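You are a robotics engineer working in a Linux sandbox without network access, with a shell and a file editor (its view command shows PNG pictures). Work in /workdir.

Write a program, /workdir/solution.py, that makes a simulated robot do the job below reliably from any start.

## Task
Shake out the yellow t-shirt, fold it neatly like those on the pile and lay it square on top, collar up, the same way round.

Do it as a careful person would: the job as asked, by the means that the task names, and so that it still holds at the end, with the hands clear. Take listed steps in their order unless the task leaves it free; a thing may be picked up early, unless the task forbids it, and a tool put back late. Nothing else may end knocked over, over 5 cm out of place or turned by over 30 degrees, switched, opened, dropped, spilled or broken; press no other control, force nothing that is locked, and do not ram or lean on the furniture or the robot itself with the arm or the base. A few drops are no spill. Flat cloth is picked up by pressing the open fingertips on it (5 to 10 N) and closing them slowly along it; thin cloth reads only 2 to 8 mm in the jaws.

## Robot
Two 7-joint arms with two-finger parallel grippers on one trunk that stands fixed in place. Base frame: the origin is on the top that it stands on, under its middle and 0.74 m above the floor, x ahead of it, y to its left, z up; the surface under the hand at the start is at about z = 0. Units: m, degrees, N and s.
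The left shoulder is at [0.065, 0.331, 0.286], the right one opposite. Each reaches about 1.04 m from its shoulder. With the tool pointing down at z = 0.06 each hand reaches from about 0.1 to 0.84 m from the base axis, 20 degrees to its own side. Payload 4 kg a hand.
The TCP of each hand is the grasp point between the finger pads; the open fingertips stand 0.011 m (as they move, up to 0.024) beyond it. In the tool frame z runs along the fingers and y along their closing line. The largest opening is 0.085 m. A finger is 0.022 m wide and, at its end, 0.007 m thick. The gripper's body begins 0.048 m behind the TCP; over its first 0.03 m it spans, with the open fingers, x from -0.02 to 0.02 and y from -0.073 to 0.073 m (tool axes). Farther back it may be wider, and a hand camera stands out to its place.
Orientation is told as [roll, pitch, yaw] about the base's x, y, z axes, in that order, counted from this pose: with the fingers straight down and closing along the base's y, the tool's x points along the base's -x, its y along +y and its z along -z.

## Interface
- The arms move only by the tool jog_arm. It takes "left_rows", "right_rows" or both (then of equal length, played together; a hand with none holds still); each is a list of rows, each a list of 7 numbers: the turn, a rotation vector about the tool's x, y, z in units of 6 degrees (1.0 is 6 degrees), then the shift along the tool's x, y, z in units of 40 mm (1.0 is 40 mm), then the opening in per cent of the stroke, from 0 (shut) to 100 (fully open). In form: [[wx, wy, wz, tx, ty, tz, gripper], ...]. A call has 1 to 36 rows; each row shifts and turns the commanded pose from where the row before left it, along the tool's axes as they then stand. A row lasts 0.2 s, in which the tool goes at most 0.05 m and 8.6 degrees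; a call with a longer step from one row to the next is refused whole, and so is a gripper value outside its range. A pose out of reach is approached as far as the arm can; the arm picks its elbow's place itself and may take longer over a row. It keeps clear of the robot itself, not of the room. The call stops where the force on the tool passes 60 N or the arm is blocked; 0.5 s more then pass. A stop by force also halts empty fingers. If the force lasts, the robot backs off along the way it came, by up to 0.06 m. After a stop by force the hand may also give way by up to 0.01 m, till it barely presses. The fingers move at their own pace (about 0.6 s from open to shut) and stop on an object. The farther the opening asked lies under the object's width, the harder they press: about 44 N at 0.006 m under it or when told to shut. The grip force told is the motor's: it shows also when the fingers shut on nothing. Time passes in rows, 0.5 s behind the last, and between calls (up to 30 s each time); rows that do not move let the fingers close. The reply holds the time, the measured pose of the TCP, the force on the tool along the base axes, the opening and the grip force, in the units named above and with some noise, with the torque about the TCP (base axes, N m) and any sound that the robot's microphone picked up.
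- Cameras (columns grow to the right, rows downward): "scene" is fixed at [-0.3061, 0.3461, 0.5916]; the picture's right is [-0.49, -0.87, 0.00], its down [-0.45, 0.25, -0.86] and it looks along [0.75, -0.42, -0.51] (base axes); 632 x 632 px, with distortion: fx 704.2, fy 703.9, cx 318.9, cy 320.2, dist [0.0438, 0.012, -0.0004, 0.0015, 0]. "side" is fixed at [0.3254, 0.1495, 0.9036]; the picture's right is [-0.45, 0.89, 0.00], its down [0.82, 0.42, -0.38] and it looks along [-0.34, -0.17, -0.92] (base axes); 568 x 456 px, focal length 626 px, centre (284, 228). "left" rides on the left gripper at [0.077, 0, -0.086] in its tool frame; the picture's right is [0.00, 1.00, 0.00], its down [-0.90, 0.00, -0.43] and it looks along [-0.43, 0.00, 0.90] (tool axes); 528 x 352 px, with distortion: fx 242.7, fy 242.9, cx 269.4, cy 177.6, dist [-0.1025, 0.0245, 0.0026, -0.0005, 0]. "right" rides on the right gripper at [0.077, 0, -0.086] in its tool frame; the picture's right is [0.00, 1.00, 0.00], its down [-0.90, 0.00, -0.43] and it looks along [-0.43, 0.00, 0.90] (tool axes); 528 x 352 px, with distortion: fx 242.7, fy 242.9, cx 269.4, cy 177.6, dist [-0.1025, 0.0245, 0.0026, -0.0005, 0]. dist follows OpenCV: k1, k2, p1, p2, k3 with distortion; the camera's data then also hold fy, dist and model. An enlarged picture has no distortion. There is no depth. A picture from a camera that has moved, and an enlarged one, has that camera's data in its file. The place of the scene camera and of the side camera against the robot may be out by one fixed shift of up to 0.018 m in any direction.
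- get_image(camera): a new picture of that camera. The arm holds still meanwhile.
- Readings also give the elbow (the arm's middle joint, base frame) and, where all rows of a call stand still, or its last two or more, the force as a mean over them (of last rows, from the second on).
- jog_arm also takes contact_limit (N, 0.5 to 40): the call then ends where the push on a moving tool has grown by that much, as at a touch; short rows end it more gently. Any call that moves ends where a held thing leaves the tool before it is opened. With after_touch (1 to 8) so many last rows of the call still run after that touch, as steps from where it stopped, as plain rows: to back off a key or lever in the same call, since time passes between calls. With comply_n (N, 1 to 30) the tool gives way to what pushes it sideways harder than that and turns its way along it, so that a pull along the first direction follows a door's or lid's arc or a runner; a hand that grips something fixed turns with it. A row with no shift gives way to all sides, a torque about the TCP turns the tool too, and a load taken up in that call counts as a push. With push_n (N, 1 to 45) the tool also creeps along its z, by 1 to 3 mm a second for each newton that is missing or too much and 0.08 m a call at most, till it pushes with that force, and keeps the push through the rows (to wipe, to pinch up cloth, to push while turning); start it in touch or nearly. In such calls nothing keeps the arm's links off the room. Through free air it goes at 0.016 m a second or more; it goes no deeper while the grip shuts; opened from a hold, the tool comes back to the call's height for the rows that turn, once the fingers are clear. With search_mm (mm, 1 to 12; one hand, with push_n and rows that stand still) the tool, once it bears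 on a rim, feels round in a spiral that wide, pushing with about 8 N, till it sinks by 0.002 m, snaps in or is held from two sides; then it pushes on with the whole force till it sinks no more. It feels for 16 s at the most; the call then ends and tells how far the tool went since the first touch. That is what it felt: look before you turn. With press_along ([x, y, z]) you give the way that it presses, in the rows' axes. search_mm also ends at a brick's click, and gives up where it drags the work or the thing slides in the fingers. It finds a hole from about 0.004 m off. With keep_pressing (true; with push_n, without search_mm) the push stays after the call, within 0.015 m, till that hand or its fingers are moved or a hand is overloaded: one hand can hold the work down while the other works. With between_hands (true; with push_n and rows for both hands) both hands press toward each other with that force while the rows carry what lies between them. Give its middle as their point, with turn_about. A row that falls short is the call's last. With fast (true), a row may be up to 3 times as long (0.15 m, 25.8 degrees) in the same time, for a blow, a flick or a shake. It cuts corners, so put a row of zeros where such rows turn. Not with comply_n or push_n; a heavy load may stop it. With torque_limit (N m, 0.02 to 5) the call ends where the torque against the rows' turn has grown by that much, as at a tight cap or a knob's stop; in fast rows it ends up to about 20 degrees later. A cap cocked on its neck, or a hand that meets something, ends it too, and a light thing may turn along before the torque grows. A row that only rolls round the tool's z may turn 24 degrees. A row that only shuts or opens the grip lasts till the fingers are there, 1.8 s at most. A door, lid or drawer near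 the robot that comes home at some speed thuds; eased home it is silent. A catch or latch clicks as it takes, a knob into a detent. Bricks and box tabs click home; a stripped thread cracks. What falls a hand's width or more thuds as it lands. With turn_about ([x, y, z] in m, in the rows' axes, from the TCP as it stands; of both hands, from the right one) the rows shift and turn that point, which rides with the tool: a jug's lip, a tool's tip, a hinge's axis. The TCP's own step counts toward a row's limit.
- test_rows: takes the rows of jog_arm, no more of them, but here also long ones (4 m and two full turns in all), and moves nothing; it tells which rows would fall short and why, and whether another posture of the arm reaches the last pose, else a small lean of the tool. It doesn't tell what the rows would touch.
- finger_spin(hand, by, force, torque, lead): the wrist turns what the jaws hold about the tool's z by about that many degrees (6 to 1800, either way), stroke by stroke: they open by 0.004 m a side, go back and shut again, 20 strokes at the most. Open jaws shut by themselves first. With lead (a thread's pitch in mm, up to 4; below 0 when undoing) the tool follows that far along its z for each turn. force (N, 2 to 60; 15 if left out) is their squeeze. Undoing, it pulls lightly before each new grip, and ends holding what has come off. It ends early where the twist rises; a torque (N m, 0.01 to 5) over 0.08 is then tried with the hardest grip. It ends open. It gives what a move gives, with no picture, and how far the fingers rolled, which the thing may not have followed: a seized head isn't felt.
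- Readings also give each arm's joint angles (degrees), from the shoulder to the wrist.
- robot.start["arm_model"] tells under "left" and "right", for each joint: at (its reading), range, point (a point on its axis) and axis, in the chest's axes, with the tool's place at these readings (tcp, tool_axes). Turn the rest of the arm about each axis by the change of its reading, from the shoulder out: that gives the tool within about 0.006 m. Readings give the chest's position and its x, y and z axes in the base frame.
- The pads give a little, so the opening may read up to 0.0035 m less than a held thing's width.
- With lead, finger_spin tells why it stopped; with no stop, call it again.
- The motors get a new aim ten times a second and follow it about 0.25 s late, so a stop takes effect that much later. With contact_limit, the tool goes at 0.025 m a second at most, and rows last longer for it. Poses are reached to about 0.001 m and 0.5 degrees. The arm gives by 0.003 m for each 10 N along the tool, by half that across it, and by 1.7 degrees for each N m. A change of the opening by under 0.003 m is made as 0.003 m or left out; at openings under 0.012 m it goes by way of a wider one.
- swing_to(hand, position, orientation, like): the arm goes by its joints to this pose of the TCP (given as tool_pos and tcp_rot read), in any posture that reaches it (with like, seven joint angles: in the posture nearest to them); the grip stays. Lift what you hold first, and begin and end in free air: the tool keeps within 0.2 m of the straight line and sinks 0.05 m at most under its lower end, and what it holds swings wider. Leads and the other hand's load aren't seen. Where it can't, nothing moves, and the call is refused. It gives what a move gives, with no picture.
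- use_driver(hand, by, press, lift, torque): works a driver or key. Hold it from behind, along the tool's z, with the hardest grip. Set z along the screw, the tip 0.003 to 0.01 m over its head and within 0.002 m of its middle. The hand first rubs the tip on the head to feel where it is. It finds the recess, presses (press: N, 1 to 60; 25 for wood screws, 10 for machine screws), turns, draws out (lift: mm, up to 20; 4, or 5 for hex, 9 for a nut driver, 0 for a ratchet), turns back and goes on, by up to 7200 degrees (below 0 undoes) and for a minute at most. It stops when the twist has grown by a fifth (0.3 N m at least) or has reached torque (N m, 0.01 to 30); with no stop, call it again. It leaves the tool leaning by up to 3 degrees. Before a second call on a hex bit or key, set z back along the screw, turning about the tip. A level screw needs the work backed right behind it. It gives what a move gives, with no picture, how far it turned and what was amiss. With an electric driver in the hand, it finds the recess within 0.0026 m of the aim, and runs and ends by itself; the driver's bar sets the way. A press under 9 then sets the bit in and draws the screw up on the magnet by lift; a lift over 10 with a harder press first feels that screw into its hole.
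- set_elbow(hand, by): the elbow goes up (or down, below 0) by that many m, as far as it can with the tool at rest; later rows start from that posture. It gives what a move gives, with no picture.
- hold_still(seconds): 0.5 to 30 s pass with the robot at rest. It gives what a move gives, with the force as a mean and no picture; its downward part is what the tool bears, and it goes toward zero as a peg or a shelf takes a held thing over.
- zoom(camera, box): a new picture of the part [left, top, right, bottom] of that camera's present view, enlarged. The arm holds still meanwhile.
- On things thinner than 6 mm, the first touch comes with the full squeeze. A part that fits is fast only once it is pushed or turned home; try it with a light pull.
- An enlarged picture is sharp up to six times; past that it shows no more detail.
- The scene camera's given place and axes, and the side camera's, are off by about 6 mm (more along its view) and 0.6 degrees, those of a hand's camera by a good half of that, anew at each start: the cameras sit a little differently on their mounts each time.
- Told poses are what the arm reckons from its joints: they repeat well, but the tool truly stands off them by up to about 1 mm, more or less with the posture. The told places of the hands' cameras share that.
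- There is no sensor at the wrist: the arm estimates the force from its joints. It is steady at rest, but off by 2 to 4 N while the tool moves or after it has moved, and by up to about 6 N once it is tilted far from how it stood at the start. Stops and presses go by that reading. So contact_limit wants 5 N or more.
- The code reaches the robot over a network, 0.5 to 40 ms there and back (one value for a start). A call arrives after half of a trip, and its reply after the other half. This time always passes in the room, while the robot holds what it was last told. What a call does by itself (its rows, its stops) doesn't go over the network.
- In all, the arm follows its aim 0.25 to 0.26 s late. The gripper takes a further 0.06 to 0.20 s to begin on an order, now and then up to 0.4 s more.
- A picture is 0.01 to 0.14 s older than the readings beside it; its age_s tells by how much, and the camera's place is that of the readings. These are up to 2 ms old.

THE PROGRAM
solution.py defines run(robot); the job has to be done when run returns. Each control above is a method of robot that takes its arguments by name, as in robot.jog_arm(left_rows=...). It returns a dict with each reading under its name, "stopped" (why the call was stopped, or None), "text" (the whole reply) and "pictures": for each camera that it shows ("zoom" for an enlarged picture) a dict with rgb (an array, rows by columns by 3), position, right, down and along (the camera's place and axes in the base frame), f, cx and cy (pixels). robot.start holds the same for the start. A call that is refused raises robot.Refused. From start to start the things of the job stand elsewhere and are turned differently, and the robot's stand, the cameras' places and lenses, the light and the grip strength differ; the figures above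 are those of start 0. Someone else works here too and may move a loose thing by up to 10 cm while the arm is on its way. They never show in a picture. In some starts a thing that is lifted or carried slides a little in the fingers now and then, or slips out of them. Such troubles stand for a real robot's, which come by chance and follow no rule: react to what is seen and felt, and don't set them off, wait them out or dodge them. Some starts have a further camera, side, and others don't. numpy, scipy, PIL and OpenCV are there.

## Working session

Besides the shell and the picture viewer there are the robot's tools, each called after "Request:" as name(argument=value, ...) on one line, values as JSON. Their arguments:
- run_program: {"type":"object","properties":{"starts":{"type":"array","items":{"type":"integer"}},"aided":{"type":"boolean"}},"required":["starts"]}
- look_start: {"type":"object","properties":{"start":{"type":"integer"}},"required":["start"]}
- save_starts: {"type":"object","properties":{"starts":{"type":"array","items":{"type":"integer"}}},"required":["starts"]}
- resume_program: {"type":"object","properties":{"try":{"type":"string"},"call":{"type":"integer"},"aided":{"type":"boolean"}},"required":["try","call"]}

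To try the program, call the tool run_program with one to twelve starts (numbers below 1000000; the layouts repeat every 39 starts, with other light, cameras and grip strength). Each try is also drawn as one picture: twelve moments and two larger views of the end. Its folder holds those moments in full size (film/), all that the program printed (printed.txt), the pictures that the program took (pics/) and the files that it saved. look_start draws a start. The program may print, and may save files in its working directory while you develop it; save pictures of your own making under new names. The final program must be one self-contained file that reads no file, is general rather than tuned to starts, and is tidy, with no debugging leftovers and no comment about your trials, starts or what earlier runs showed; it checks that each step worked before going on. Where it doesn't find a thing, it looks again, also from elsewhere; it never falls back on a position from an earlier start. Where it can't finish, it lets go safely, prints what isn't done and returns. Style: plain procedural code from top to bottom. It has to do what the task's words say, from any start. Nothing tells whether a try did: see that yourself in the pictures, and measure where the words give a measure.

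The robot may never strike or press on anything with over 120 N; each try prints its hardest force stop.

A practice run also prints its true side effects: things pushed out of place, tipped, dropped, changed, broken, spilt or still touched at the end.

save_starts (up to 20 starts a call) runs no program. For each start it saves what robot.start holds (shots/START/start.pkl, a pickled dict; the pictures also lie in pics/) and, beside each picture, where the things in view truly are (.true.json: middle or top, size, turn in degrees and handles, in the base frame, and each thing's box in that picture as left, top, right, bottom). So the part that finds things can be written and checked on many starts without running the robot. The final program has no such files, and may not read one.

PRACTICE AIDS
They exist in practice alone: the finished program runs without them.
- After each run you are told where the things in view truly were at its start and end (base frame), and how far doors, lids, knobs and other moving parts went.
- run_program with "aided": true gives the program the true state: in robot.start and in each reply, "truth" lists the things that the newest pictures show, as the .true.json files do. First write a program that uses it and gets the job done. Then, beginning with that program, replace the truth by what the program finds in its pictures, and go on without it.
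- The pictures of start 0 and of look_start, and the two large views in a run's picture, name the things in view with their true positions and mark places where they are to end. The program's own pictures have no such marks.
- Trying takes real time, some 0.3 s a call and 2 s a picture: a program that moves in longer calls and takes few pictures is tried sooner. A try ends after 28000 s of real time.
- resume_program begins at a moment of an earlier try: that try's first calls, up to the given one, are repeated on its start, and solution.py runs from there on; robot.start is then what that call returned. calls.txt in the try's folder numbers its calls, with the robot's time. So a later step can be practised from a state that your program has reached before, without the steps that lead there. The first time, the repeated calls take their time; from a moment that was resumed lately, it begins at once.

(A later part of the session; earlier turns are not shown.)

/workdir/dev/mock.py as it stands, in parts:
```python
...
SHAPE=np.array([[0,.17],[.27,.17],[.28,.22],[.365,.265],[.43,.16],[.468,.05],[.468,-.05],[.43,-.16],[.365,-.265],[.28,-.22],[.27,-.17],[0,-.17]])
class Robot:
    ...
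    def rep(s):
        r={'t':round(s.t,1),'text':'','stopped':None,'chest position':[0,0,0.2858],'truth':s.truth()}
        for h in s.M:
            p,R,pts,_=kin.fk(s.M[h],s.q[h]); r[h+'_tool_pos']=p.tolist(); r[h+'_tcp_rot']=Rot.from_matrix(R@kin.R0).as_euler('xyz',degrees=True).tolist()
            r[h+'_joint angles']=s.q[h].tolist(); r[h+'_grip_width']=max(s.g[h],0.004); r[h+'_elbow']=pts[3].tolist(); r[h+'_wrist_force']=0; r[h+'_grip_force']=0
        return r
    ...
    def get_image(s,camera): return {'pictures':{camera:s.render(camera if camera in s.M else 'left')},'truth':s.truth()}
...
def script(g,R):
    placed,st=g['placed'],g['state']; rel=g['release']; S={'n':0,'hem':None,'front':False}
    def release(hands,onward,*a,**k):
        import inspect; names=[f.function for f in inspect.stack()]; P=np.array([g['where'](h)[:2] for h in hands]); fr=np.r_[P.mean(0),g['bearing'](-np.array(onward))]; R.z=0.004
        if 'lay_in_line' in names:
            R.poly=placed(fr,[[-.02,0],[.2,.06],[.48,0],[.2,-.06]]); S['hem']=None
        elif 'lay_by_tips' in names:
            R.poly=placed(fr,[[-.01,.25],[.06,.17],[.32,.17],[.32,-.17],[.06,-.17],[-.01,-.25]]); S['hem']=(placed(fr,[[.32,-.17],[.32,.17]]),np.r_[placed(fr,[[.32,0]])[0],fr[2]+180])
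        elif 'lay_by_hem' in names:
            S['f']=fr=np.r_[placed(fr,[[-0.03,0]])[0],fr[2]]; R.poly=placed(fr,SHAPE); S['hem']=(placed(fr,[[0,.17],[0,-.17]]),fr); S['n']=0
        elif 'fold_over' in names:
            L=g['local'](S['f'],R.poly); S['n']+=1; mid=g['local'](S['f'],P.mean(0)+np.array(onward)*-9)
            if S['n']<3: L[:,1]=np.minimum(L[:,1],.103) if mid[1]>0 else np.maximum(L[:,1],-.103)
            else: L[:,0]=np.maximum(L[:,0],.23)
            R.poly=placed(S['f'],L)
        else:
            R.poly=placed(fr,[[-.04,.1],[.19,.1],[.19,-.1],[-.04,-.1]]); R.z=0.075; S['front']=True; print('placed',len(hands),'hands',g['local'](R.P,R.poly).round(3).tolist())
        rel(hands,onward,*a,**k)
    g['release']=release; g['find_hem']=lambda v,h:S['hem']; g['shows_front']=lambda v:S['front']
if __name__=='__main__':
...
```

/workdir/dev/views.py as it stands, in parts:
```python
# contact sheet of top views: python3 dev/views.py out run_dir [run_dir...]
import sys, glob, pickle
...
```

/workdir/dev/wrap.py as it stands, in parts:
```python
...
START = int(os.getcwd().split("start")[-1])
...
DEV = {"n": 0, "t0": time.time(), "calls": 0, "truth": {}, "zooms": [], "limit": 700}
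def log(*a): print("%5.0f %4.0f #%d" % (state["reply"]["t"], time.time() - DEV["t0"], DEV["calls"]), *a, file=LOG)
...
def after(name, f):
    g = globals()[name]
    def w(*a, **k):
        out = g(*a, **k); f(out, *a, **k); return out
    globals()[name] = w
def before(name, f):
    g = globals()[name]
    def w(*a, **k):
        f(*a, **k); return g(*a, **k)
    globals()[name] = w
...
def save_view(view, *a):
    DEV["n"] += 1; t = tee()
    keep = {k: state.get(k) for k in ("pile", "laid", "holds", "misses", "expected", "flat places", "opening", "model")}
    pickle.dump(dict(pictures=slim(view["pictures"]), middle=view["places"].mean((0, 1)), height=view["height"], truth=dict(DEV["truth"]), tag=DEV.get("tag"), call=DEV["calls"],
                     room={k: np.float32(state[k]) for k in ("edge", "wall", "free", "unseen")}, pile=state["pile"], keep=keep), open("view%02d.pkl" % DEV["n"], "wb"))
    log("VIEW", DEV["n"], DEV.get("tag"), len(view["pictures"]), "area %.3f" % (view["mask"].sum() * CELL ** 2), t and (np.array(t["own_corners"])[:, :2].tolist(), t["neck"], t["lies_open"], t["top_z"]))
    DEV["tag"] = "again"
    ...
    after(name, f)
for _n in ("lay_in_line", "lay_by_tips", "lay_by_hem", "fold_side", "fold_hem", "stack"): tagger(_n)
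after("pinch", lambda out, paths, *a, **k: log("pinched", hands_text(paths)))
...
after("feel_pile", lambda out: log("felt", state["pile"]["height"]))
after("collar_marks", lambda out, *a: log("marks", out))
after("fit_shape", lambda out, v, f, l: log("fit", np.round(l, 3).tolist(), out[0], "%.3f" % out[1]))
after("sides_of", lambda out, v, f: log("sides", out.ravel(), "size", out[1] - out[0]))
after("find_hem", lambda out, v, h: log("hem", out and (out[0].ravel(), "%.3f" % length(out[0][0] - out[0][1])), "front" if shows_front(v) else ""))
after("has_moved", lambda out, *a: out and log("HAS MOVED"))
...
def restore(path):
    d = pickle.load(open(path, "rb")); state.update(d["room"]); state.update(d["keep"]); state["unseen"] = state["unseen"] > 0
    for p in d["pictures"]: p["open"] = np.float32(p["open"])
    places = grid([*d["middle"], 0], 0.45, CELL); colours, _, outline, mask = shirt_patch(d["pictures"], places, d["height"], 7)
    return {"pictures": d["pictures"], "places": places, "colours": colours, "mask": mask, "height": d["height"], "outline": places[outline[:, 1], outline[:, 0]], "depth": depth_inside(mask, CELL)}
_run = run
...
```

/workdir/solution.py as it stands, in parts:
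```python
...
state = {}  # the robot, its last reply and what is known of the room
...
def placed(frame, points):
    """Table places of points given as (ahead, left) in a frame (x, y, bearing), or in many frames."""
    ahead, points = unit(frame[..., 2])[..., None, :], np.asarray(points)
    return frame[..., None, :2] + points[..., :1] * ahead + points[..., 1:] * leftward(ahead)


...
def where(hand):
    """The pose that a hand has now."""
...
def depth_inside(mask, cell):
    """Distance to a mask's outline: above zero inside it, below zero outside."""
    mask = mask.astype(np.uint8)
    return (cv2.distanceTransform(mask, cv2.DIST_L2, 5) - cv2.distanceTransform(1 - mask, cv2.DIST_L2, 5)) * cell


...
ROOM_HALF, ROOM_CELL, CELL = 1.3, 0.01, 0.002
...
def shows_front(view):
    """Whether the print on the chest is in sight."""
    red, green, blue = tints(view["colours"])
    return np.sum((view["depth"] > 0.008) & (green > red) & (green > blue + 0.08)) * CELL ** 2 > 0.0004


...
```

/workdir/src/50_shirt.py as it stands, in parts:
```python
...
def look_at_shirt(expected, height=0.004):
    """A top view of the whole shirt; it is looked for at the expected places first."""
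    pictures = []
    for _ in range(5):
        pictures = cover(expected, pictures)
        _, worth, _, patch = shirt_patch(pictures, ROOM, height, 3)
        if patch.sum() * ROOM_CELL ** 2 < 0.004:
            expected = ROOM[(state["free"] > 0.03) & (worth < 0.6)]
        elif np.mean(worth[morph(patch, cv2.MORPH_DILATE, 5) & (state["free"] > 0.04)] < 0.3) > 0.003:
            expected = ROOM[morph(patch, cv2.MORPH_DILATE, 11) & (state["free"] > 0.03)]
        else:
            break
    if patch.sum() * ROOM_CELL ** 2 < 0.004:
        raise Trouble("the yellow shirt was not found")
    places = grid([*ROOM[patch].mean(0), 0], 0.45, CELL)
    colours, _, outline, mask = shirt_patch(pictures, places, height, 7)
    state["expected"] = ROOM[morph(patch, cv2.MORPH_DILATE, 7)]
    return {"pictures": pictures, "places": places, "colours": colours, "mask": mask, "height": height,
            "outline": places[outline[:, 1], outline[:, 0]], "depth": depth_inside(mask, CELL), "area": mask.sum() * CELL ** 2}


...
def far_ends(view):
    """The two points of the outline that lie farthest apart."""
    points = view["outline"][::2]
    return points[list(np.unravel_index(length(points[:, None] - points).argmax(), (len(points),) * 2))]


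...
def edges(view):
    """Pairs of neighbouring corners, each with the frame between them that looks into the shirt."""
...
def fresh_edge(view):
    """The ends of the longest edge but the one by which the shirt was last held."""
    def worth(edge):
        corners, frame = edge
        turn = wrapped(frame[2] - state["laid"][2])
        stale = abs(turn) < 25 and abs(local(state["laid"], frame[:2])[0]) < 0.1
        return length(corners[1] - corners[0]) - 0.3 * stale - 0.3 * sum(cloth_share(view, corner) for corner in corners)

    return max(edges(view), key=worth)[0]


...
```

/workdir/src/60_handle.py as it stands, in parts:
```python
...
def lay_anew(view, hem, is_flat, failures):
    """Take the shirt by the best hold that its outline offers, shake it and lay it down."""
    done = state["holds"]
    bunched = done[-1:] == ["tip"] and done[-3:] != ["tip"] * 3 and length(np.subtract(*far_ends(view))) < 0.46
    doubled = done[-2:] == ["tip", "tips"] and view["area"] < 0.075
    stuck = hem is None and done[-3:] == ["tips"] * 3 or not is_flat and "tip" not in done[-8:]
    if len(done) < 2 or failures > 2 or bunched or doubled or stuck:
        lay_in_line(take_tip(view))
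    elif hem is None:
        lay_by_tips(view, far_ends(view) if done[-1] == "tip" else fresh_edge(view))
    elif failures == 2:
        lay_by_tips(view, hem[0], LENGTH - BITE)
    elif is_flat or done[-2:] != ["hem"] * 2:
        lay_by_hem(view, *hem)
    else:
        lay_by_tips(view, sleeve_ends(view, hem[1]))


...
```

```bash
cd /workdir && python3 - <<'EOF'
def sub(path, old, new, count=1):
    s = open(path).read()
    assert old in s, (path, old)
    open(path, "w").write(s.replace(old, new, count))
sub("src/60_handle.py", 'doubled = done[-2:] == ["tip", "tips"] and view["area"] < 0.075', 'doubled = done[-1:] != ["tip"] and view["area"] < 0.075')
sub("src/50_shirt.py", 'return max(edges(view), key=worth)[0]', 'return max(edges(view), key=worth, default=[far_ends(view)])[0]')
W = "dev/wrap.py"
sub(W, 'after("collar_marks", lambda out, *a: log("marks", out))', 'after("collar_mark", lambda out, *a: log("mark %.3f" % out))\nafter("sleeve_reach", lambda out, *a: log("reach", out))\nafter("chest_print", lambda out, *a: log("print", out))\nafter("swing", lambda out, h, p: state["reply"]["t"] > 45 and log("swing", h))')
sub(W, ', "front" if shows_front(v) else ""))', '))')
sub(W, '"fold_side", "fold_hem", "stack"): tagger', '"fold_side", "fold_hem", "stack", "stroke_sleeve"): tagger')
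sub(W, '"outline": places[outline[:, 1], outline[:, 0]], "depth": depth_inside(mask, CELL)}', '"outline": places[outline[:, 1], outline[:, 0]], "depth": depth_inside(mask, CELL), "area": mask.sum() * CELL ** 2}')
sub(W, '"flat places", "opening", "model")', '"flat places", "opening", "model", "dice")')
sub("dev/views.py", '"depth": depth_inside(mask, CELL)}', '"depth": depth_inside(mask, CELL), "area": mask.sum() * CELL ** 2}')
M = "dev/mock.py"
sub(M, "g['shows_front']=lambda v:S['front']", "g['chest_print']=lambda v:placed(R.P,[[-0.06,0]])[0] if S['front'] else None")
sub(M, "R.poly=placed(fr,SHAPE); S['hem']", "R.poly=placed(fr,np.clip(SHAPE,[-1,-.21],[1,.21])); S['hem']")
sub(M, "    g['release']=release;", "    ss=g['stroke_sleeve']\n    def stroke(*a): ss(*a); R.poly=placed(S['f'],SHAPE)\n    g['stroke_sleeve']=stroke\n    g['release']=release;")
sub(M, "s.g[h],0.004)", "s.g[h],0.006)")
EOF
cat > dev/b3.py <<'EOF'
#           bite  slope drop  sweep spread   rake: opening height turn
VAR = {2: (0.045, 12, 0.022, 0.03, 0.004, 40, 0.004, 0), 4: (0.045, 12, 0.022, 0.0, 0.004, 0, 0.004, 90), 8: (0.035, 12, 0.022, 0.02, 0.008, 40, 0.002, 0),
       11: (0.045, 20, 0.03, 0.03, 0.004, 0, 0.002, 90), 13: (0.055, 12, 0.03, 0.04, 0.008, 40, 0.006, 0), 22: (0.035, 20, 0.016, 0.015, 0.004, 60, 0.003, 0),
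       24: (0.045, 12, 0.03, 0.04, 0.008, 0, 0.003, 0), 5: (0.04, 16, 0.022, 0.02, 0.0, 25, 0.003, 0), 16: (0.045, 6, 0.022, 0.03, 0.004, 0, 0.006, 90),
       17: (0.04, 16, 0.026, 0.03, 0.006, 40, 0.003, 0), 7: (0.045, 12, 0.016, 0.01, 0.006, 25, 0.001, 0), 30: (0.04, 12, 0.026, 0.02, 0.006, 40, 0.004, 0)}
if START % 39 in VAR:
    PARCEL_BITE, PARCEL_SLOPE, PARCEL_DROP, PARCEL_SWEEP, PARCEL_SPREAD, RAKE_OPENING, RAKE_HEIGHT, RAKE_TURN = VAR[START % 39]
DEV["limit"] = 720
_check_stack = check_stack
def check_stack():
    try: _check_stack()
    except Trouble as e: log("CHECK", e)
    state["robot"].get_image(camera="scene")
def shots(*cams):
    for c in cams: state["robot"].get_image(camera=c)
    log("SHOTS", cams)
before("release", lambda hands, *a, **k: where("left")[2] > 0.05 and len(hands) == 2 and shots("scene", "left", "right"))
after("pinch", lambda out, paths, opening, *a, **k: opening > 60 and shots("left", "right"))
EOF
cat src/*.py dev/wrap.py dev/b3.py > solution.py && (timeout 550 python3 dev/mock.py 2 16 > /tmp/m1.txt 2>&1 & timeout 550 python3 dev/mock.py 30 5 > /tmp/m2.txt 2>&1; wait; cat /tmp/m1.txt /tmp/m2.txt | cut -c1-220)
```

```text
== start 2
MOCK arms 52.400000000000006 0.015 [ 0.19 -0.06  0.28] [ 0.06 -0.17  0.43]
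trying again: the arms have no room for the next step
MOCK arms 245.69999999999982 0.01 [0.39 0.3  0.15] [0.51 0.19 0.15]
MOCK short 245.69999999999982 right [0.53 0.22 0.14] [ 50.  76.  16.   2. -16. 102. -79.]
MOCK swing right [0.5288748922558443, 0.21647654846942146, 0.143319001339225] 0.006396806538840441 [ 50.  76.   8.   2.  -8. 102. -79.] [ 49.  74.   0.   6.   0. 101. -80.]
MOCK short 253.3999999999998 right [0.53 0.22 0.11] [ 50.  79.  16.   2. -16. 101. -79.]
MOCK arms 253.3999999999998 0.007 [0.39 0.3  0.11] [0.53 0.22 0.11]
MOCK arms 256.0999999999998 0.015 [0.38 0.27 0.06] [0.52 0.19 0.06]
MOCK arms 259.7999999999998 0.02 [ 0.18 -0.06  0.04] [ 0.32 -0.15  0.04]
MOCK arms 261.8999999999998 0.02 [ 0.17 -0.09  0.15] [ 0.31 -0.17  0.15]
MOCK swing left [0.17070908257829429, -0.2740253249177084, 0.28531023947859774] 9.88263277898396e-05 [ 59.  32. -13.  76. -23.  57.  31.] [80. 28.  0. 78.  0. 53. 10.]
placed 2 hands [[0.094, -0.098], [-0.136, -0.098], [-0.136, 0.102], [0.094, 0.102]]
The yellow shirt lies folded on the pile.
sim time 296 holding 101 real 23
== start 16
MOCK arms 60.30000000000002 0.014 [ 0.42 -0.18  0.19] [ 0.52 -0.22  0.45]
trying again: the arms have no room for the next step
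trying again: the arms have no room for the next step
MOCK arms 241.49999999999994 0.019 [0.37 0.11 0.25] [ 0.25 -0.11  0.25]
trying again: the arms have no room for the next step
trying again: the arms have no room for the next step
trying again: the arms have no room for the next step
trying again: the arms have no room for the next step
MOCK arms 399.6999999999999 0.014 [0.49 0.18 0.14] [0.59 0.06 0.14]
MOCK arms 402.9999999999999 0.014 [0.49 0.18 0.11] [0.59 0.06 0.11]
MOCK arms 405.6999999999999 0.015 [0.47 0.16 0.06] [0.57 0.04 0.06]
MOCK arms 409.39999999999986 0.017 [ 0.17 -0.08  0.05] [ 0.27 -0.2   0.05]
MOCK arms 411.4999999999999 0.016 [ 0.15 -0.1   0.15] [ 0.25 -0.22  0.15]
placed 2 hands [[0.097, -0.099], [-0.133, -0.099], [-0.133, 0.101], [0.097, 0.101]]
The yellow shirt lies folded on the pile.
sim time 436 holding 155 real 46
== start 30
MOCK wall/post 84.60000000000002 left 0.061 0.01 [0.06 0.03 0.35]
MOCK wall/post 87.10000000000002 left 0.084 -0.003 [0.06 0.03 0.26]
MOCK wall/post 89.00000000000003 left 0.084 -0.003 [0.06 0.03 0.26]
MOCK wall/post 91.70000000000003 left 0.084 -0.003 [0.06 0.03 0.26]
MOCK wall/post 94.40000000000003 left 0.084 -0.003 [0.06 0.03 0.26]
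MOCK wall/post 96.50000000000003 left 0.084 -0.003 [0.06 0.03 0.26]
MOCK swing left [0.9411560737473025, -0.07386614923995269, 0.28000150496609194] 3.0446225711357753e-05 [ 17.  69. -17.  24.  -7.  29.  -9.] [ 25.  67.   0.  27.   0.  26. -25.]
placed 2 hands [[0.098, -0.102], [-0.132, -0.102], [-0.132, 0.098], [0.098, 0.098]]
The yellow shirt lies folded on the pile.
sim time 300 holding 95 real 27
== start 5
MOCK arms 142.20000000000005 0.019 [ 0.23 -0.06  0.25] [ 0.36 -0.28  0.25]
MOCK arms 216.0 0.016 [ 0.48 -0.11  0.16] [ 0.48 -0.25  0.19]
MOCK short 216.0 left [ 0.59 -0.15  0.14] [ 39.  76.  16.   2. -23. 103. -90.]
MOCK swing left [0.5908123276917183, -0.14770317539373864, 0.14407395681764254] 0.006350210770853179 [ 39.  76.   3.   2. -11. 103. -90.] [ 42.  74.   0.   6.   0. 102. -92.]
MOCK short 224.7 left [ 0.59 -0.15  0.11] [ 39.  79.  12.   2. -19. 102. -90.]
MOCK arms 224.7 0.017 [ 0.59 -0.15  0.11] [ 0.49 -0.27  0.11]
MOCK arms 227.39999999999998 0.017 [ 0.57 -0.13  0.06] [ 0.46 -0.25  0.06]
MOCK arms 231.09999999999997 0.017 [0.28 0.12 0.05] [ 0.18 -0.    0.05]
MOCK arms 233.19999999999996 0.017 [0.25 0.14 0.15] [0.15 0.02 0.15]
trying again: the arms have no room for the next step
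trying again: the arms have no room for the next step
trying again: the arms have no room for the next step
trying again: the arms have no room for the next step
trying again: the arms have no room for the next step
trying again: the arms have no room for the next step
trying again: the arms have no room for the next step
not done: the shirt could not be folded and stacked
MOCK arms 403.7999999999995 0.019 [ 0.23 -0.04  0.25] [ 0.36 -0.26  0.25]
MOCK arms 477.5999999999994 0.016 [ 0.48 -0.11  0.16] [ 0.48 -0.25  0.19]
MOCK short 477.5999999999994 left [ 0.59 -0.15  0.14] [ 39.  76.  16.   2. -23. 103. -90.]
MOCK swing left [0.5908123276917183, -0.14770317539373864, 0.14407395681764254] 0.006350210770853179 [ 39.  76.   3.   2. -11. 103. -90.] [ 42.  74.   0.   6.   0. 102. -92.]
MOCK short 486.2999999999994 left [ 0.59 -0.15  0.11] [ 39.  79.  12.   2. -19. 102. -90.]
MOCK arms 486.2999999999994 0.017 [ 0.59 -0.15  0.11] [ 0.49 -0.27  0.11]
MOCK arms 488.9999999999994 0.017 [ 0.57 -0.13  0.06] [ 0.46 -0.25  0.06]
MOCK arms 492.69999999999936 0.017 [0.28 0.12 0.05] [ 0.18 -0.    0.05]
MOCK arms 494.7999999999994 0.017 [0.25 0.14 0.15] [0.15 0.02 0.15]
trying again: the arms have no room for the next step
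trying again: the arms have no room for the next step
trying again: the arms have no room for the next step
trying again: the arms have no room for the next step
trying again: the arms have no room for the next step
trying again: the arms have no room for the next step
trying again: the arms have no room for the next step
not done: the shirt could not be folded and stacked
MOCK arms 643.4999999999998 0.019 [ 0.23 -0.06  0.25] [ 0.36 -0.28  0.25]
MOCK arms 717.3 0.016 [ 0.48 -0.11  0.16] [ 0.48 -0.25  0.19]
MOCK short 717.3 left [ 0.59 -0.15  0.14] [ 39.  76.  16.   2. -23. 103. -90.]
CRASH SystemError('too long')
sim time 721 holding 249 real 65
```

```bash
cd /workdir && for s in 2 16 5 30; do echo == $s; grep -E "plan|DONE|PRINT|release|pinched" /tmp/mock_start$s/log.txt | cut -c1-170 | head -48; done
```

```text
== 2
   67    7 #27 plan [0.]
   72    7 #29 pinched l[  0.308   0.082  -0.001 178.717] F0 w6.0/0 e0.00
   72    8 #29 plan [0. 0. 0. 0. 0. 0. 0. 0.]
   84    8 #34 release l[  0.285  -0.135   0.025 160.   ] F0 w6.0/0 e0.02
   86    8 #35 DONE lay_in_line
   89    9 #37 plan [0.]
   97    9 #40 pinched r[   0.438    0.288   -0.    -106.515] F0 w6.0/0 e0.01
   97    9 #40 plan [0. 0. 0. 0. 0. 0. 0. 0.]
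  110    9 #45 release r[   0.405    0.325    0.025 -170.   ] F0 w6.0/0 e0.01
  112    9 #46 DONE lay_in_line
  115   11 #48 plan [0.   0.   0.   0.   0.01 0.01 0.   0.   0.   0.01 0.01]
  126   12 #51 pinched l[  0.405   0.317  -0.001 103.848] F0 w6.0/0 e0.01 r[  0.483  -0.112  -0.    -76.109] F0 w6.0/0 e0.01
  137   12 #57 release l[ 0.535  0.214  0.012 93.62 ] F0 w6.0/0 e0.00 r[  0.535  -0.204   0.012 -86.336] F0 w6.0/0 e0.01
  139   12 #58 DONE lay_by_tips
  143   13 #62 plan [0.01 0.   0.   0.   0.   0.   0.   0.   0.   0.01 0.01]
  149   14 #65 pinched l[ 0.245  0.155  0.    90.006] F0 w6.0/0 e0.02 r[  0.245  -0.145  -0.    -90.003] F0 w6.0/0 e0.01
  162   14 #71 release l[  0.328   0.309   0.012 149.999] F0 w6.0/0 e0.01 r[  0.571   0.169   0.012 -29.996] F0 w6.0/0 e0.01
  164   14 #72 DONE lay_by_hem
  180   15 #81 plan [0. 0. 0. 0.]
  186   15 #83 DONE stroke_sleeve
  186   15 #83 plan [0.   0.   0.1  0.01]
  186   15 #83 PRINT trying again: the arms have no room for the next step
  199   16 #92 plan [0.01 0.01 0.01 0.01 0.01 0.   0.   0.   0.  ]
  204   17 #95 pinched l[ 0.576  0.174 -0.    60.001] F0 w6.0/0 e0.01 r[   0.484   -0.165   -0.    -119.999] F0 w6.0/0 e0.01
  207   17 #96 release l[ 0.519  0.207  0.014 60.   ] F0 w6.0/0 e0.01 r[   0.272   -0.042    0.014 -120.001] F0 w6.0/0 e0.00
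  209   17 #97 DONE fold_side
  219   18 #102 plan [0.02 0.01 0.01 0.   0.   0.   0.   0.   0.  ]
  235   18 #107 pinched l[  0.335   0.319  -0.    238.518] F0 w6.0/0 e0.02 r[   0.082    0.065    0.001 -121.47 ] F0 w6.0/0 e0.01
  238   18 #108 release l[  0.392   0.284   0.014 238.517] F0 w6.0/0 e0.00 r[   0.282   -0.057    0.014 -121.48 ] F0 w6.0/0 e0.01
  240   18 #109 DONE fold_side
  243   18 #111 plan [0.01 0.01 0.01 0.   0.   0.   0.   0.   0.01]
  256   19 #116 pinched l[  0.381   0.276   0.    149.803] F0 w6.0/0 e0.04 r[   0.519    0.199    0.001 -210.164] F0 w6.0/0 e0.02
  260   19 #117 release l[  0.188  -0.057   0.022 149.843] F0 w6.0/0 e0.01 r[   0.324   -0.137    0.022 -210.161] F0 w6.0/0 e0.01
  262   19 #118 DONE fold_hem
  266   20 #122 plan [0.02 0.   0.   0.   0.   0.01 0.01 0.01 0.01 0.   0.   0.   0.  ]
  272   21 #125 pinched l[  0.196  -0.044   0.001 149.964] F0 w6.0/0 e0.02 r[   0.334   -0.124    0.    -210.035] F0 w6.0/0 e0.07
  290   21 #135 release l[ 0.351 -0.284  0.074 90.018] F0 w6.0/0 e0.01 r[   0.351   -0.452    0.074 -270.   ] F0 w6.0/0 e0.02
  292   21 #136 DONE stack
  296   23 #141 PRINT The yellow shirt lies folded on the pile.
== 16
   41    8 #22 plan [0.]
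   46    9 #24 pinched l[  0.439   0.048  -0.    180.195] F0 w6.0/0 e0.01
   46   10 #24 plan [0. 0. 0. 0. 0. 0. 0. 0.]
   58   10 #29 release l[  0.345  -0.395   0.025 180.   ] F0 w6.0/0 e0.01
   60   10 #30 DONE lay_in_line
   66   11 #34 plan [0.]
   71   11 #36 pinched r[  0.345   0.057  -0.    -92.052] F0 w6.0/0 e0.01
   71   11 #36 plan [0. 0. 0. 0. 0. 0. 0. 0.]
   92   12 #43 release r[   0.345   -0.395    0.025 -169.999] F0 w6.0/0 e0.01
   94   12 #44 DONE lay_in_line
  102   14 #47 plan [0. 0. 0. 0. 0. 0. 0. 0. 0. 0. 0.]
  118   14 #51 pinched l[  0.266   0.046  -0.001 101.906] F0 w6.0/0 e0.01 r[   0.344   -0.387   -0.001 -255.736] F0 w6.0/0 e0.01
  130   14 #57 release l[  0.344   0.197   0.012 141.648] F0 w6.0/0 e0.00 r[   0.667   -0.073    0.012 -215.95 ] F0 w6.0/0 e0.01
  132   14 #58 DONE lay_by_tips
  142   17 #66 plan [0.   0.   0.   0.   0.   0.   0.   0.   0.   0.01 0.02]
  148   17 #69 pinched l[  0.204  -0.064  -0.    140.001] F0 w6.0/0 e0.01 r[   0.434   -0.257   -0.    -219.999] F0 w6.0/0 e0.01
  160   17 #75 release l[  0.432   0.213   0.012 129.999] F0 w6.0/0 e0.02 r[   0.612   -0.002    0.012 -230.   ] F0 w6.0/0 e0.01
  162   17 #76 DONE lay_by_hem
  170   19 #84 plan [0.   0.   0.17 0.  ]
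  170   19 #84 PRINT trying again: the arms have no room for the next step
  176   20 #90 plan [0.   0.   0.18 0.  ]
  176   20 #90 PRINT trying again: the arms have no room for the next step
  182   23 #96 plan [0.01 0.01 0.01 0.   0.   0.01 0.   0.   0.   0.   0.  ]
  193   23 #99 pinched l[  0.434   0.233  -0.    264.583] F0 w6.0/0 e0.00 r[ 0.633 -0.003 -0.    -5.335] F0 w6.0/0 e0.01
  206   23 #105 release l[  0.597  -0.119   0.012 174.543] F0 w6.0/0 e0.01 r[  0.375  -0.305   0.012 -95.402] F0 w6.0/0 e0.01
  208   23 #106 DONE lay_by_tips
  231   26 #116 plan [0.01 0.   0.   0.   0.01 0.   0.   0.   0.   0.01 0.02]
  242   26 #120 pinched l[ 0.414  0.107 -0.    40.   ] F0 w6.0/0 e0.01 r[   0.184   -0.086   -0.    -140.001] F0 w6.0/0 e0.01
  254   26 #126 release l[  0.432   0.213   0.012 130.   ] F0 w6.0/0 e0.02 r[  0.612  -0.002   0.012 -50.   ] F0 w6.0/0 e0.01
  256   26 #127 DONE lay_by_hem
  264   28 #135 plan [0.   0.   0.17 0.  ]
  264   28 #135 PRINT trying again: the arms have no room for the next step
  271   29 #141 plan [0.   0.   0.18 0.  ]
  271   29 #141 PRINT trying again: the arms have no room for the next step
  277   32 #147 plan [0.01 0.01 0.01 0.   0.01 0.   0.   0.   0.   0.01 0.03]
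  290   32 #151 pinched l[  0.434   0.233  -0.001 264.583] F0 w6.0/0 e0.01 r[ 0.632 -0.003 -0.    -5.35 ] F0 w6.0/0 e0.01
  302   33 #157 release l[  0.615  -0.025   0.012 184.544] F0 w6.0/0 e0.01 r[  0.429  -0.247   0.012 -85.388] F0 w6.0/0 e0.01
  304   33 #158 DONE lay_by_tips
  319   35 #167 plan [0.01 0.   0.   0.   0.01 0.   0.   0.   0.   0.01 0.02]
  325   35 #170 pinched l[ 0.396  0.166 -0.    49.999] F0 w6.0/0 e0.01 r[   0.203   -0.064   -0.    -130.001] F0 w6.0/0 e0.01
  338   36 #176 release l[  0.432   0.213   0.012 130.   ] F0 w6.0/0 e0.02 r[  0.612  -0.002   0.012 -50.   ] F0 w6.0/0 e0.01
  340   36 #177 DONE lay_by_hem
  348   37 #185 plan [0.   0.   0.17 0.  ]
  348   37 #185 PRINT trying again: the arms have no room for the next step
  354   38 #191 plan [0.   0.   0.18 0.  ]
  354   38 #191 PRINT trying again: the arms have no room for the next step
  360   39 #197 plan [0.01 0.   0.   0.   0.   0.   0.   0.   0.  ]
  366   39 #200 pinched l[ 0.619  0.003 -0.    40.14 ] F0 w6.0/0 e0.01 r[   0.411   -0.224   -0.001 -139.839] F0 w6.0/0 e0.01
== 5
   45    6 #23 plan [0.]
   50    6 #25 pinched l[  0.296  -0.04   -0.    150.074] F0 w6.0/0 e0.00
   50    7 #25 plan [0. 0. 0. 0. 0. 0. 0. 0.]
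   74    7 #33 release l[  0.325   0.105   0.025 180.   ] F0 w6.0/0 e0.01
   76    7 #34 DONE lay_in_line
   78    7 #36 plan [0.]
   84    8 #38 pinched l[ 0.324 -0.346 -0.    88.523] F0 w6.0/0 e0.01
   84    8 #38 plan [0. 0. 0. 0. 0. 0. 0. 0.]
   97    8 #43 release l[  0.345  -0.495   0.025 179.999] F0 w6.0/0 e0.01
   99    8 #44 DONE lay_in_line
  102   11 #46 plan [0.   0.   0.   0.   0.01 0.   0.   0.   0.   0.   0.  ]
  117   11 #50 pinched l[ 0.345 -0.044 -0.001 94.012] F0 w6.0/0 e0.01 r[   0.345   -0.488   -0.001 -264.545] F0 w6.0/0 e0.01
  129   11 #56 release l[  0.303   0.159   0.012 143.963] F0 w6.0/0 e0.00 r[   0.629   -0.115    0.012 -214.593] F0 w6.0/0 e0.01
  131   11 #57 DONE lay_by_tips
  136   13 #61 plan [0.01 0.   0.   0.   0.01 0.   0.   0.   0.   0.   0.  ]
  142   13 #64 pinched l[  0.164  -0.104  -0.    140.001] F0 w6.0/0 e0.01 r[  0.394  -0.297  -0.    -39.999] F0 w6.0/0 e0.02
  160   13 #71 release l[ 0.612 -0.088  0.012 49.999] F0 w6.0/0 e0.01 r[   0.432   -0.303    0.012 -129.999] F0 w6.0/0 e0.03
  162   13 #72 DONE lay_by_hem
  167   14 #76 plan [0.   0.   0.01 0.  ]
  173   14 #78 DONE stroke_sleeve
  173   14 #78 plan [0.   0.   0.02 0.01]
  178   14 #80 DONE stroke_sleeve
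  183   15 #84 plan [0.01 0.   0.   0.   0.   0.   0.   0.   0.  ]
  194   15 #88 pinched l[  0.118  -0.161  -0.    140.141] F0 w6.0/0 e0.00 r[   0.437   -0.309   -0.    -219.859] F0 w6.0/0 e0.02
  196   15 #89 release l[  0.276   0.028   0.014 140.139] F0 w6.0/0 e0.01 r[   0.479   -0.259    0.014 -219.856] F0 w6.0/0 e0.00
  198   15 #90 DONE fold_side
  203   17 #94 plan [0.05 0.01 0.   0.   0.   0.   0.   0.   0.  ]
  209   17 #97 pinched l[  0.413   0.198  -0.    139.339] F0 w6.0/0 e0.01 r[   0.621   -0.095   -0.    -220.662] F0 w6.0/0 e0.00
  211   17 #98 release l[  0.258   0.018   0.014 139.341] F0 w6.0/0 e0.00 r[   0.579   -0.143    0.014 -220.663] F0 w6.0/0 e0.01
  214   17 #99 DONE fold_side
  216   17 #101 plan [0.01 0.01 0.01 0.01 0.01 0.   0.01 0.01 0.01]
  227   18 #105 pinched l[  0.573  -0.136   0.002 229.547] F0 w6.0/0 e0.01 r[   0.471   -0.253    0.001 -130.398] F0 w6.0/0 e0.03
  231   18 #106 release l[  0.279   0.114   0.022 229.602] F0 w6.0/0 e0.02 r[   0.179   -0.004    0.022 -130.401] F0 w6.0/0 e0.01
  233   18 #107 DONE fold_hem
  239   19 #111 plan [0.33 0.19 0.14 0.01 0.   0.   0.   0.   0.   0.   0.   0.   0.  ]
  239   19 #111 PRINT trying again: the arms have no room for the next step
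  245   21 #117 plan [0.35 0.19 0.14 0.01 0.   0.   0.   0.   0.   0.   0.   0.   0.  ]
  245   21 #117 PRINT trying again: the arms have no room for the next step
  249   22 #123 plan [0.34 0.19 0.14 0.01 0.   0.   0.   0.   0.   0.   0.   0.   0.  ]
  249   22 #123 PRINT trying again: the arms have no room for the next step
  254   24 #129 plan [0.35 0.19 0.14 0.01 0.   0.   0.   0.   0.   0.   0.   0.   0.  ]
  254   24 #129 PRINT trying again: the arms have no room for the next step
  259   26 #135 plan [0.35 0.19 0.14 0.01 0.   0.   0.   0.   0.   0.   0.   0.   0.  ]
  259   26 #135 PRINT trying again: the arms have no room for the next step
  264   27 #141 plan [0.35 0.19 0.14 0.01 0.   0.   0.   0.   0.   0.   0.   0.   0.  ]
  264   27 #141 PRINT trying again: the arms have no room for the next step
  269   29 #147 plan [0.35 0.19 0.14 0.01 0.   0.   0.   0.   0.   0.   0.   0.   0.  ]
  269   29 #147 PRINT trying again: the arms have no room for the next step
== 30
   44    7 #23 plan [0.]
   49    8 #25 pinched l[ 0.365  0.002 -0.    91.13 ] F0 w6.0/0 e0.02
   49    8 #25 plan [0. 0. 0. 0. 0. 0. 0. 0.]
   62    8 #30 release l[ 0.245 -0.035  0.025 70.   ] F0 w6.0/0 e0.01
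   65    8 #31 DONE lay_in_line
   67    9 #33 plan [0.]
   80    9 #37 pinched r[   0.671   -0.189   -0.    -198.382] F0 w6.0/0 e0.00
   80    9 #37 plan [0. 0. 0. 0. 0. 0. 0. 0.]
   94   10 #43 release r[   0.705   -0.155    0.025 -130.   ] F0 w6.0/0 e0.00
   96   10 #44 DONE lay_in_line
   99   12 #46 plan [0.   0.   0.01 0.01 0.01 0.01 0.01 0.01 0.01 0.   0.  ]
  110   12 #49 pinched l[  0.359   0.135  -0.001 136.957] F0 w6.0/0 e0.01 r[  0.699  -0.149  -0.    -43.003] F0 w6.0/0 e0.01
  122   12 #55 release l[ 0.355  0.217  0.012 86.839] F0 w6.0/0 e0.00 r[  0.355  -0.207   0.012 -93.128] F0 w6.0/0 e0.01
  124   12 #56 DONE lay_by_tips
  137   14 #63 plan [0.01 0.   0.   0.01 0.   0.   0.   0.   0.   0.   0.  ]
  147   14 #67 pinched l[ 0.645  0.155 -0.    90.001] F0 w6.0/0 e0.00 r[  0.645  -0.145  -0.001 -89.998] F0 w6.0/0 e0.01
  160   15 #73 release l[ 0.235  0.145  0.012 90.062] F0 w6.0/0 e0.01 r[  0.235  -0.135   0.012 -90.   ] F0 w6.0/0 e0.01
  162   15 #74 DONE lay_by_hem
  166   16 #78 plan [0.   0.   0.01 0.  ]
  184   16 #83 DONE stroke_sleeve
  184   16 #83 plan [0. 0. 0. 0.]
  192   16 #86 DONE stroke_sleeve
  198   18 #90 plan [0.01 0.01 0.   0.   0.   0.   0.   0.   0.  ]
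  203   18 #93 pinched l[  0.569   0.238  -0.    180.259] F0 w6.0/0 e0.01 r[   0.226    0.146   -0.    -179.74 ] F0 w6.0/0 e0.00
  206   18 #94 release l[  0.57   -0.006   0.014 180.261] F0 w6.0/0 e0.00 r[   0.227    0.082    0.014 -179.753] F0 w6.0/0 e0.01
  208   18 #95 DONE fold_side
  220   20 #101 plan [0.01 0.   0.   0.   0.   0.   0.   0.   0.  ]
  225   20 #104 pinched l[  0.223  -0.134  -0.    178.52 ] F0 w6.0/0 e0.00 r[   0.571   -0.229   -0.    -181.479] F0 w6.0/0 e0.01
  228   20 #105 release l[  0.225  -0.07    0.014 178.546] F0 w6.0/0 e0.03 r[   0.577    0.008    0.014 -181.481] F0 w6.0/0 e0.00
  230   20 #106 DONE fold_side
  233   21 #108 plan [0.01 0.   0.01 0.01 0.   0.   0.   0.   0.  ]
  244   21 #113 pinched l[  0.237   0.081  -0.    269.867] F0 w6.0/0 e0.00 r[   0.236   -0.073    0.    -270.141] F0 w6.0/0 e0.01
  248   21 #114 release l[  0.621   0.08    0.022 269.86 ] F0 w6.0/0 e0.02 r[   0.62    -0.074    0.022 -270.14 ] F0 w6.0/0 e0.02
  250   21 #115 DONE fold_hem
  272   25 #128 plan [0.02 0.   0.   0.   0.   0.01 0.01 0.01 0.01 0.01 0.01 0.01 0.01]
  282   25 #132 pinched l[  0.611   0.084   0.    270.247] F0 w6.0/0 e0.02 r[  0.612  -0.076   0.001 -89.738] F0 w6.0/0 e0.02
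  295   26 #141 release l[  0.958   0.105   0.079 180.047] F0 w6.0/0 e0.02 r[   0.786    0.105    0.079 -180.   ] F0 w6.0/0 e0.01
  297   26 #142 DONE stack
  300   27 #145 PRINT The yellow shirt lies folded on the pile.
```

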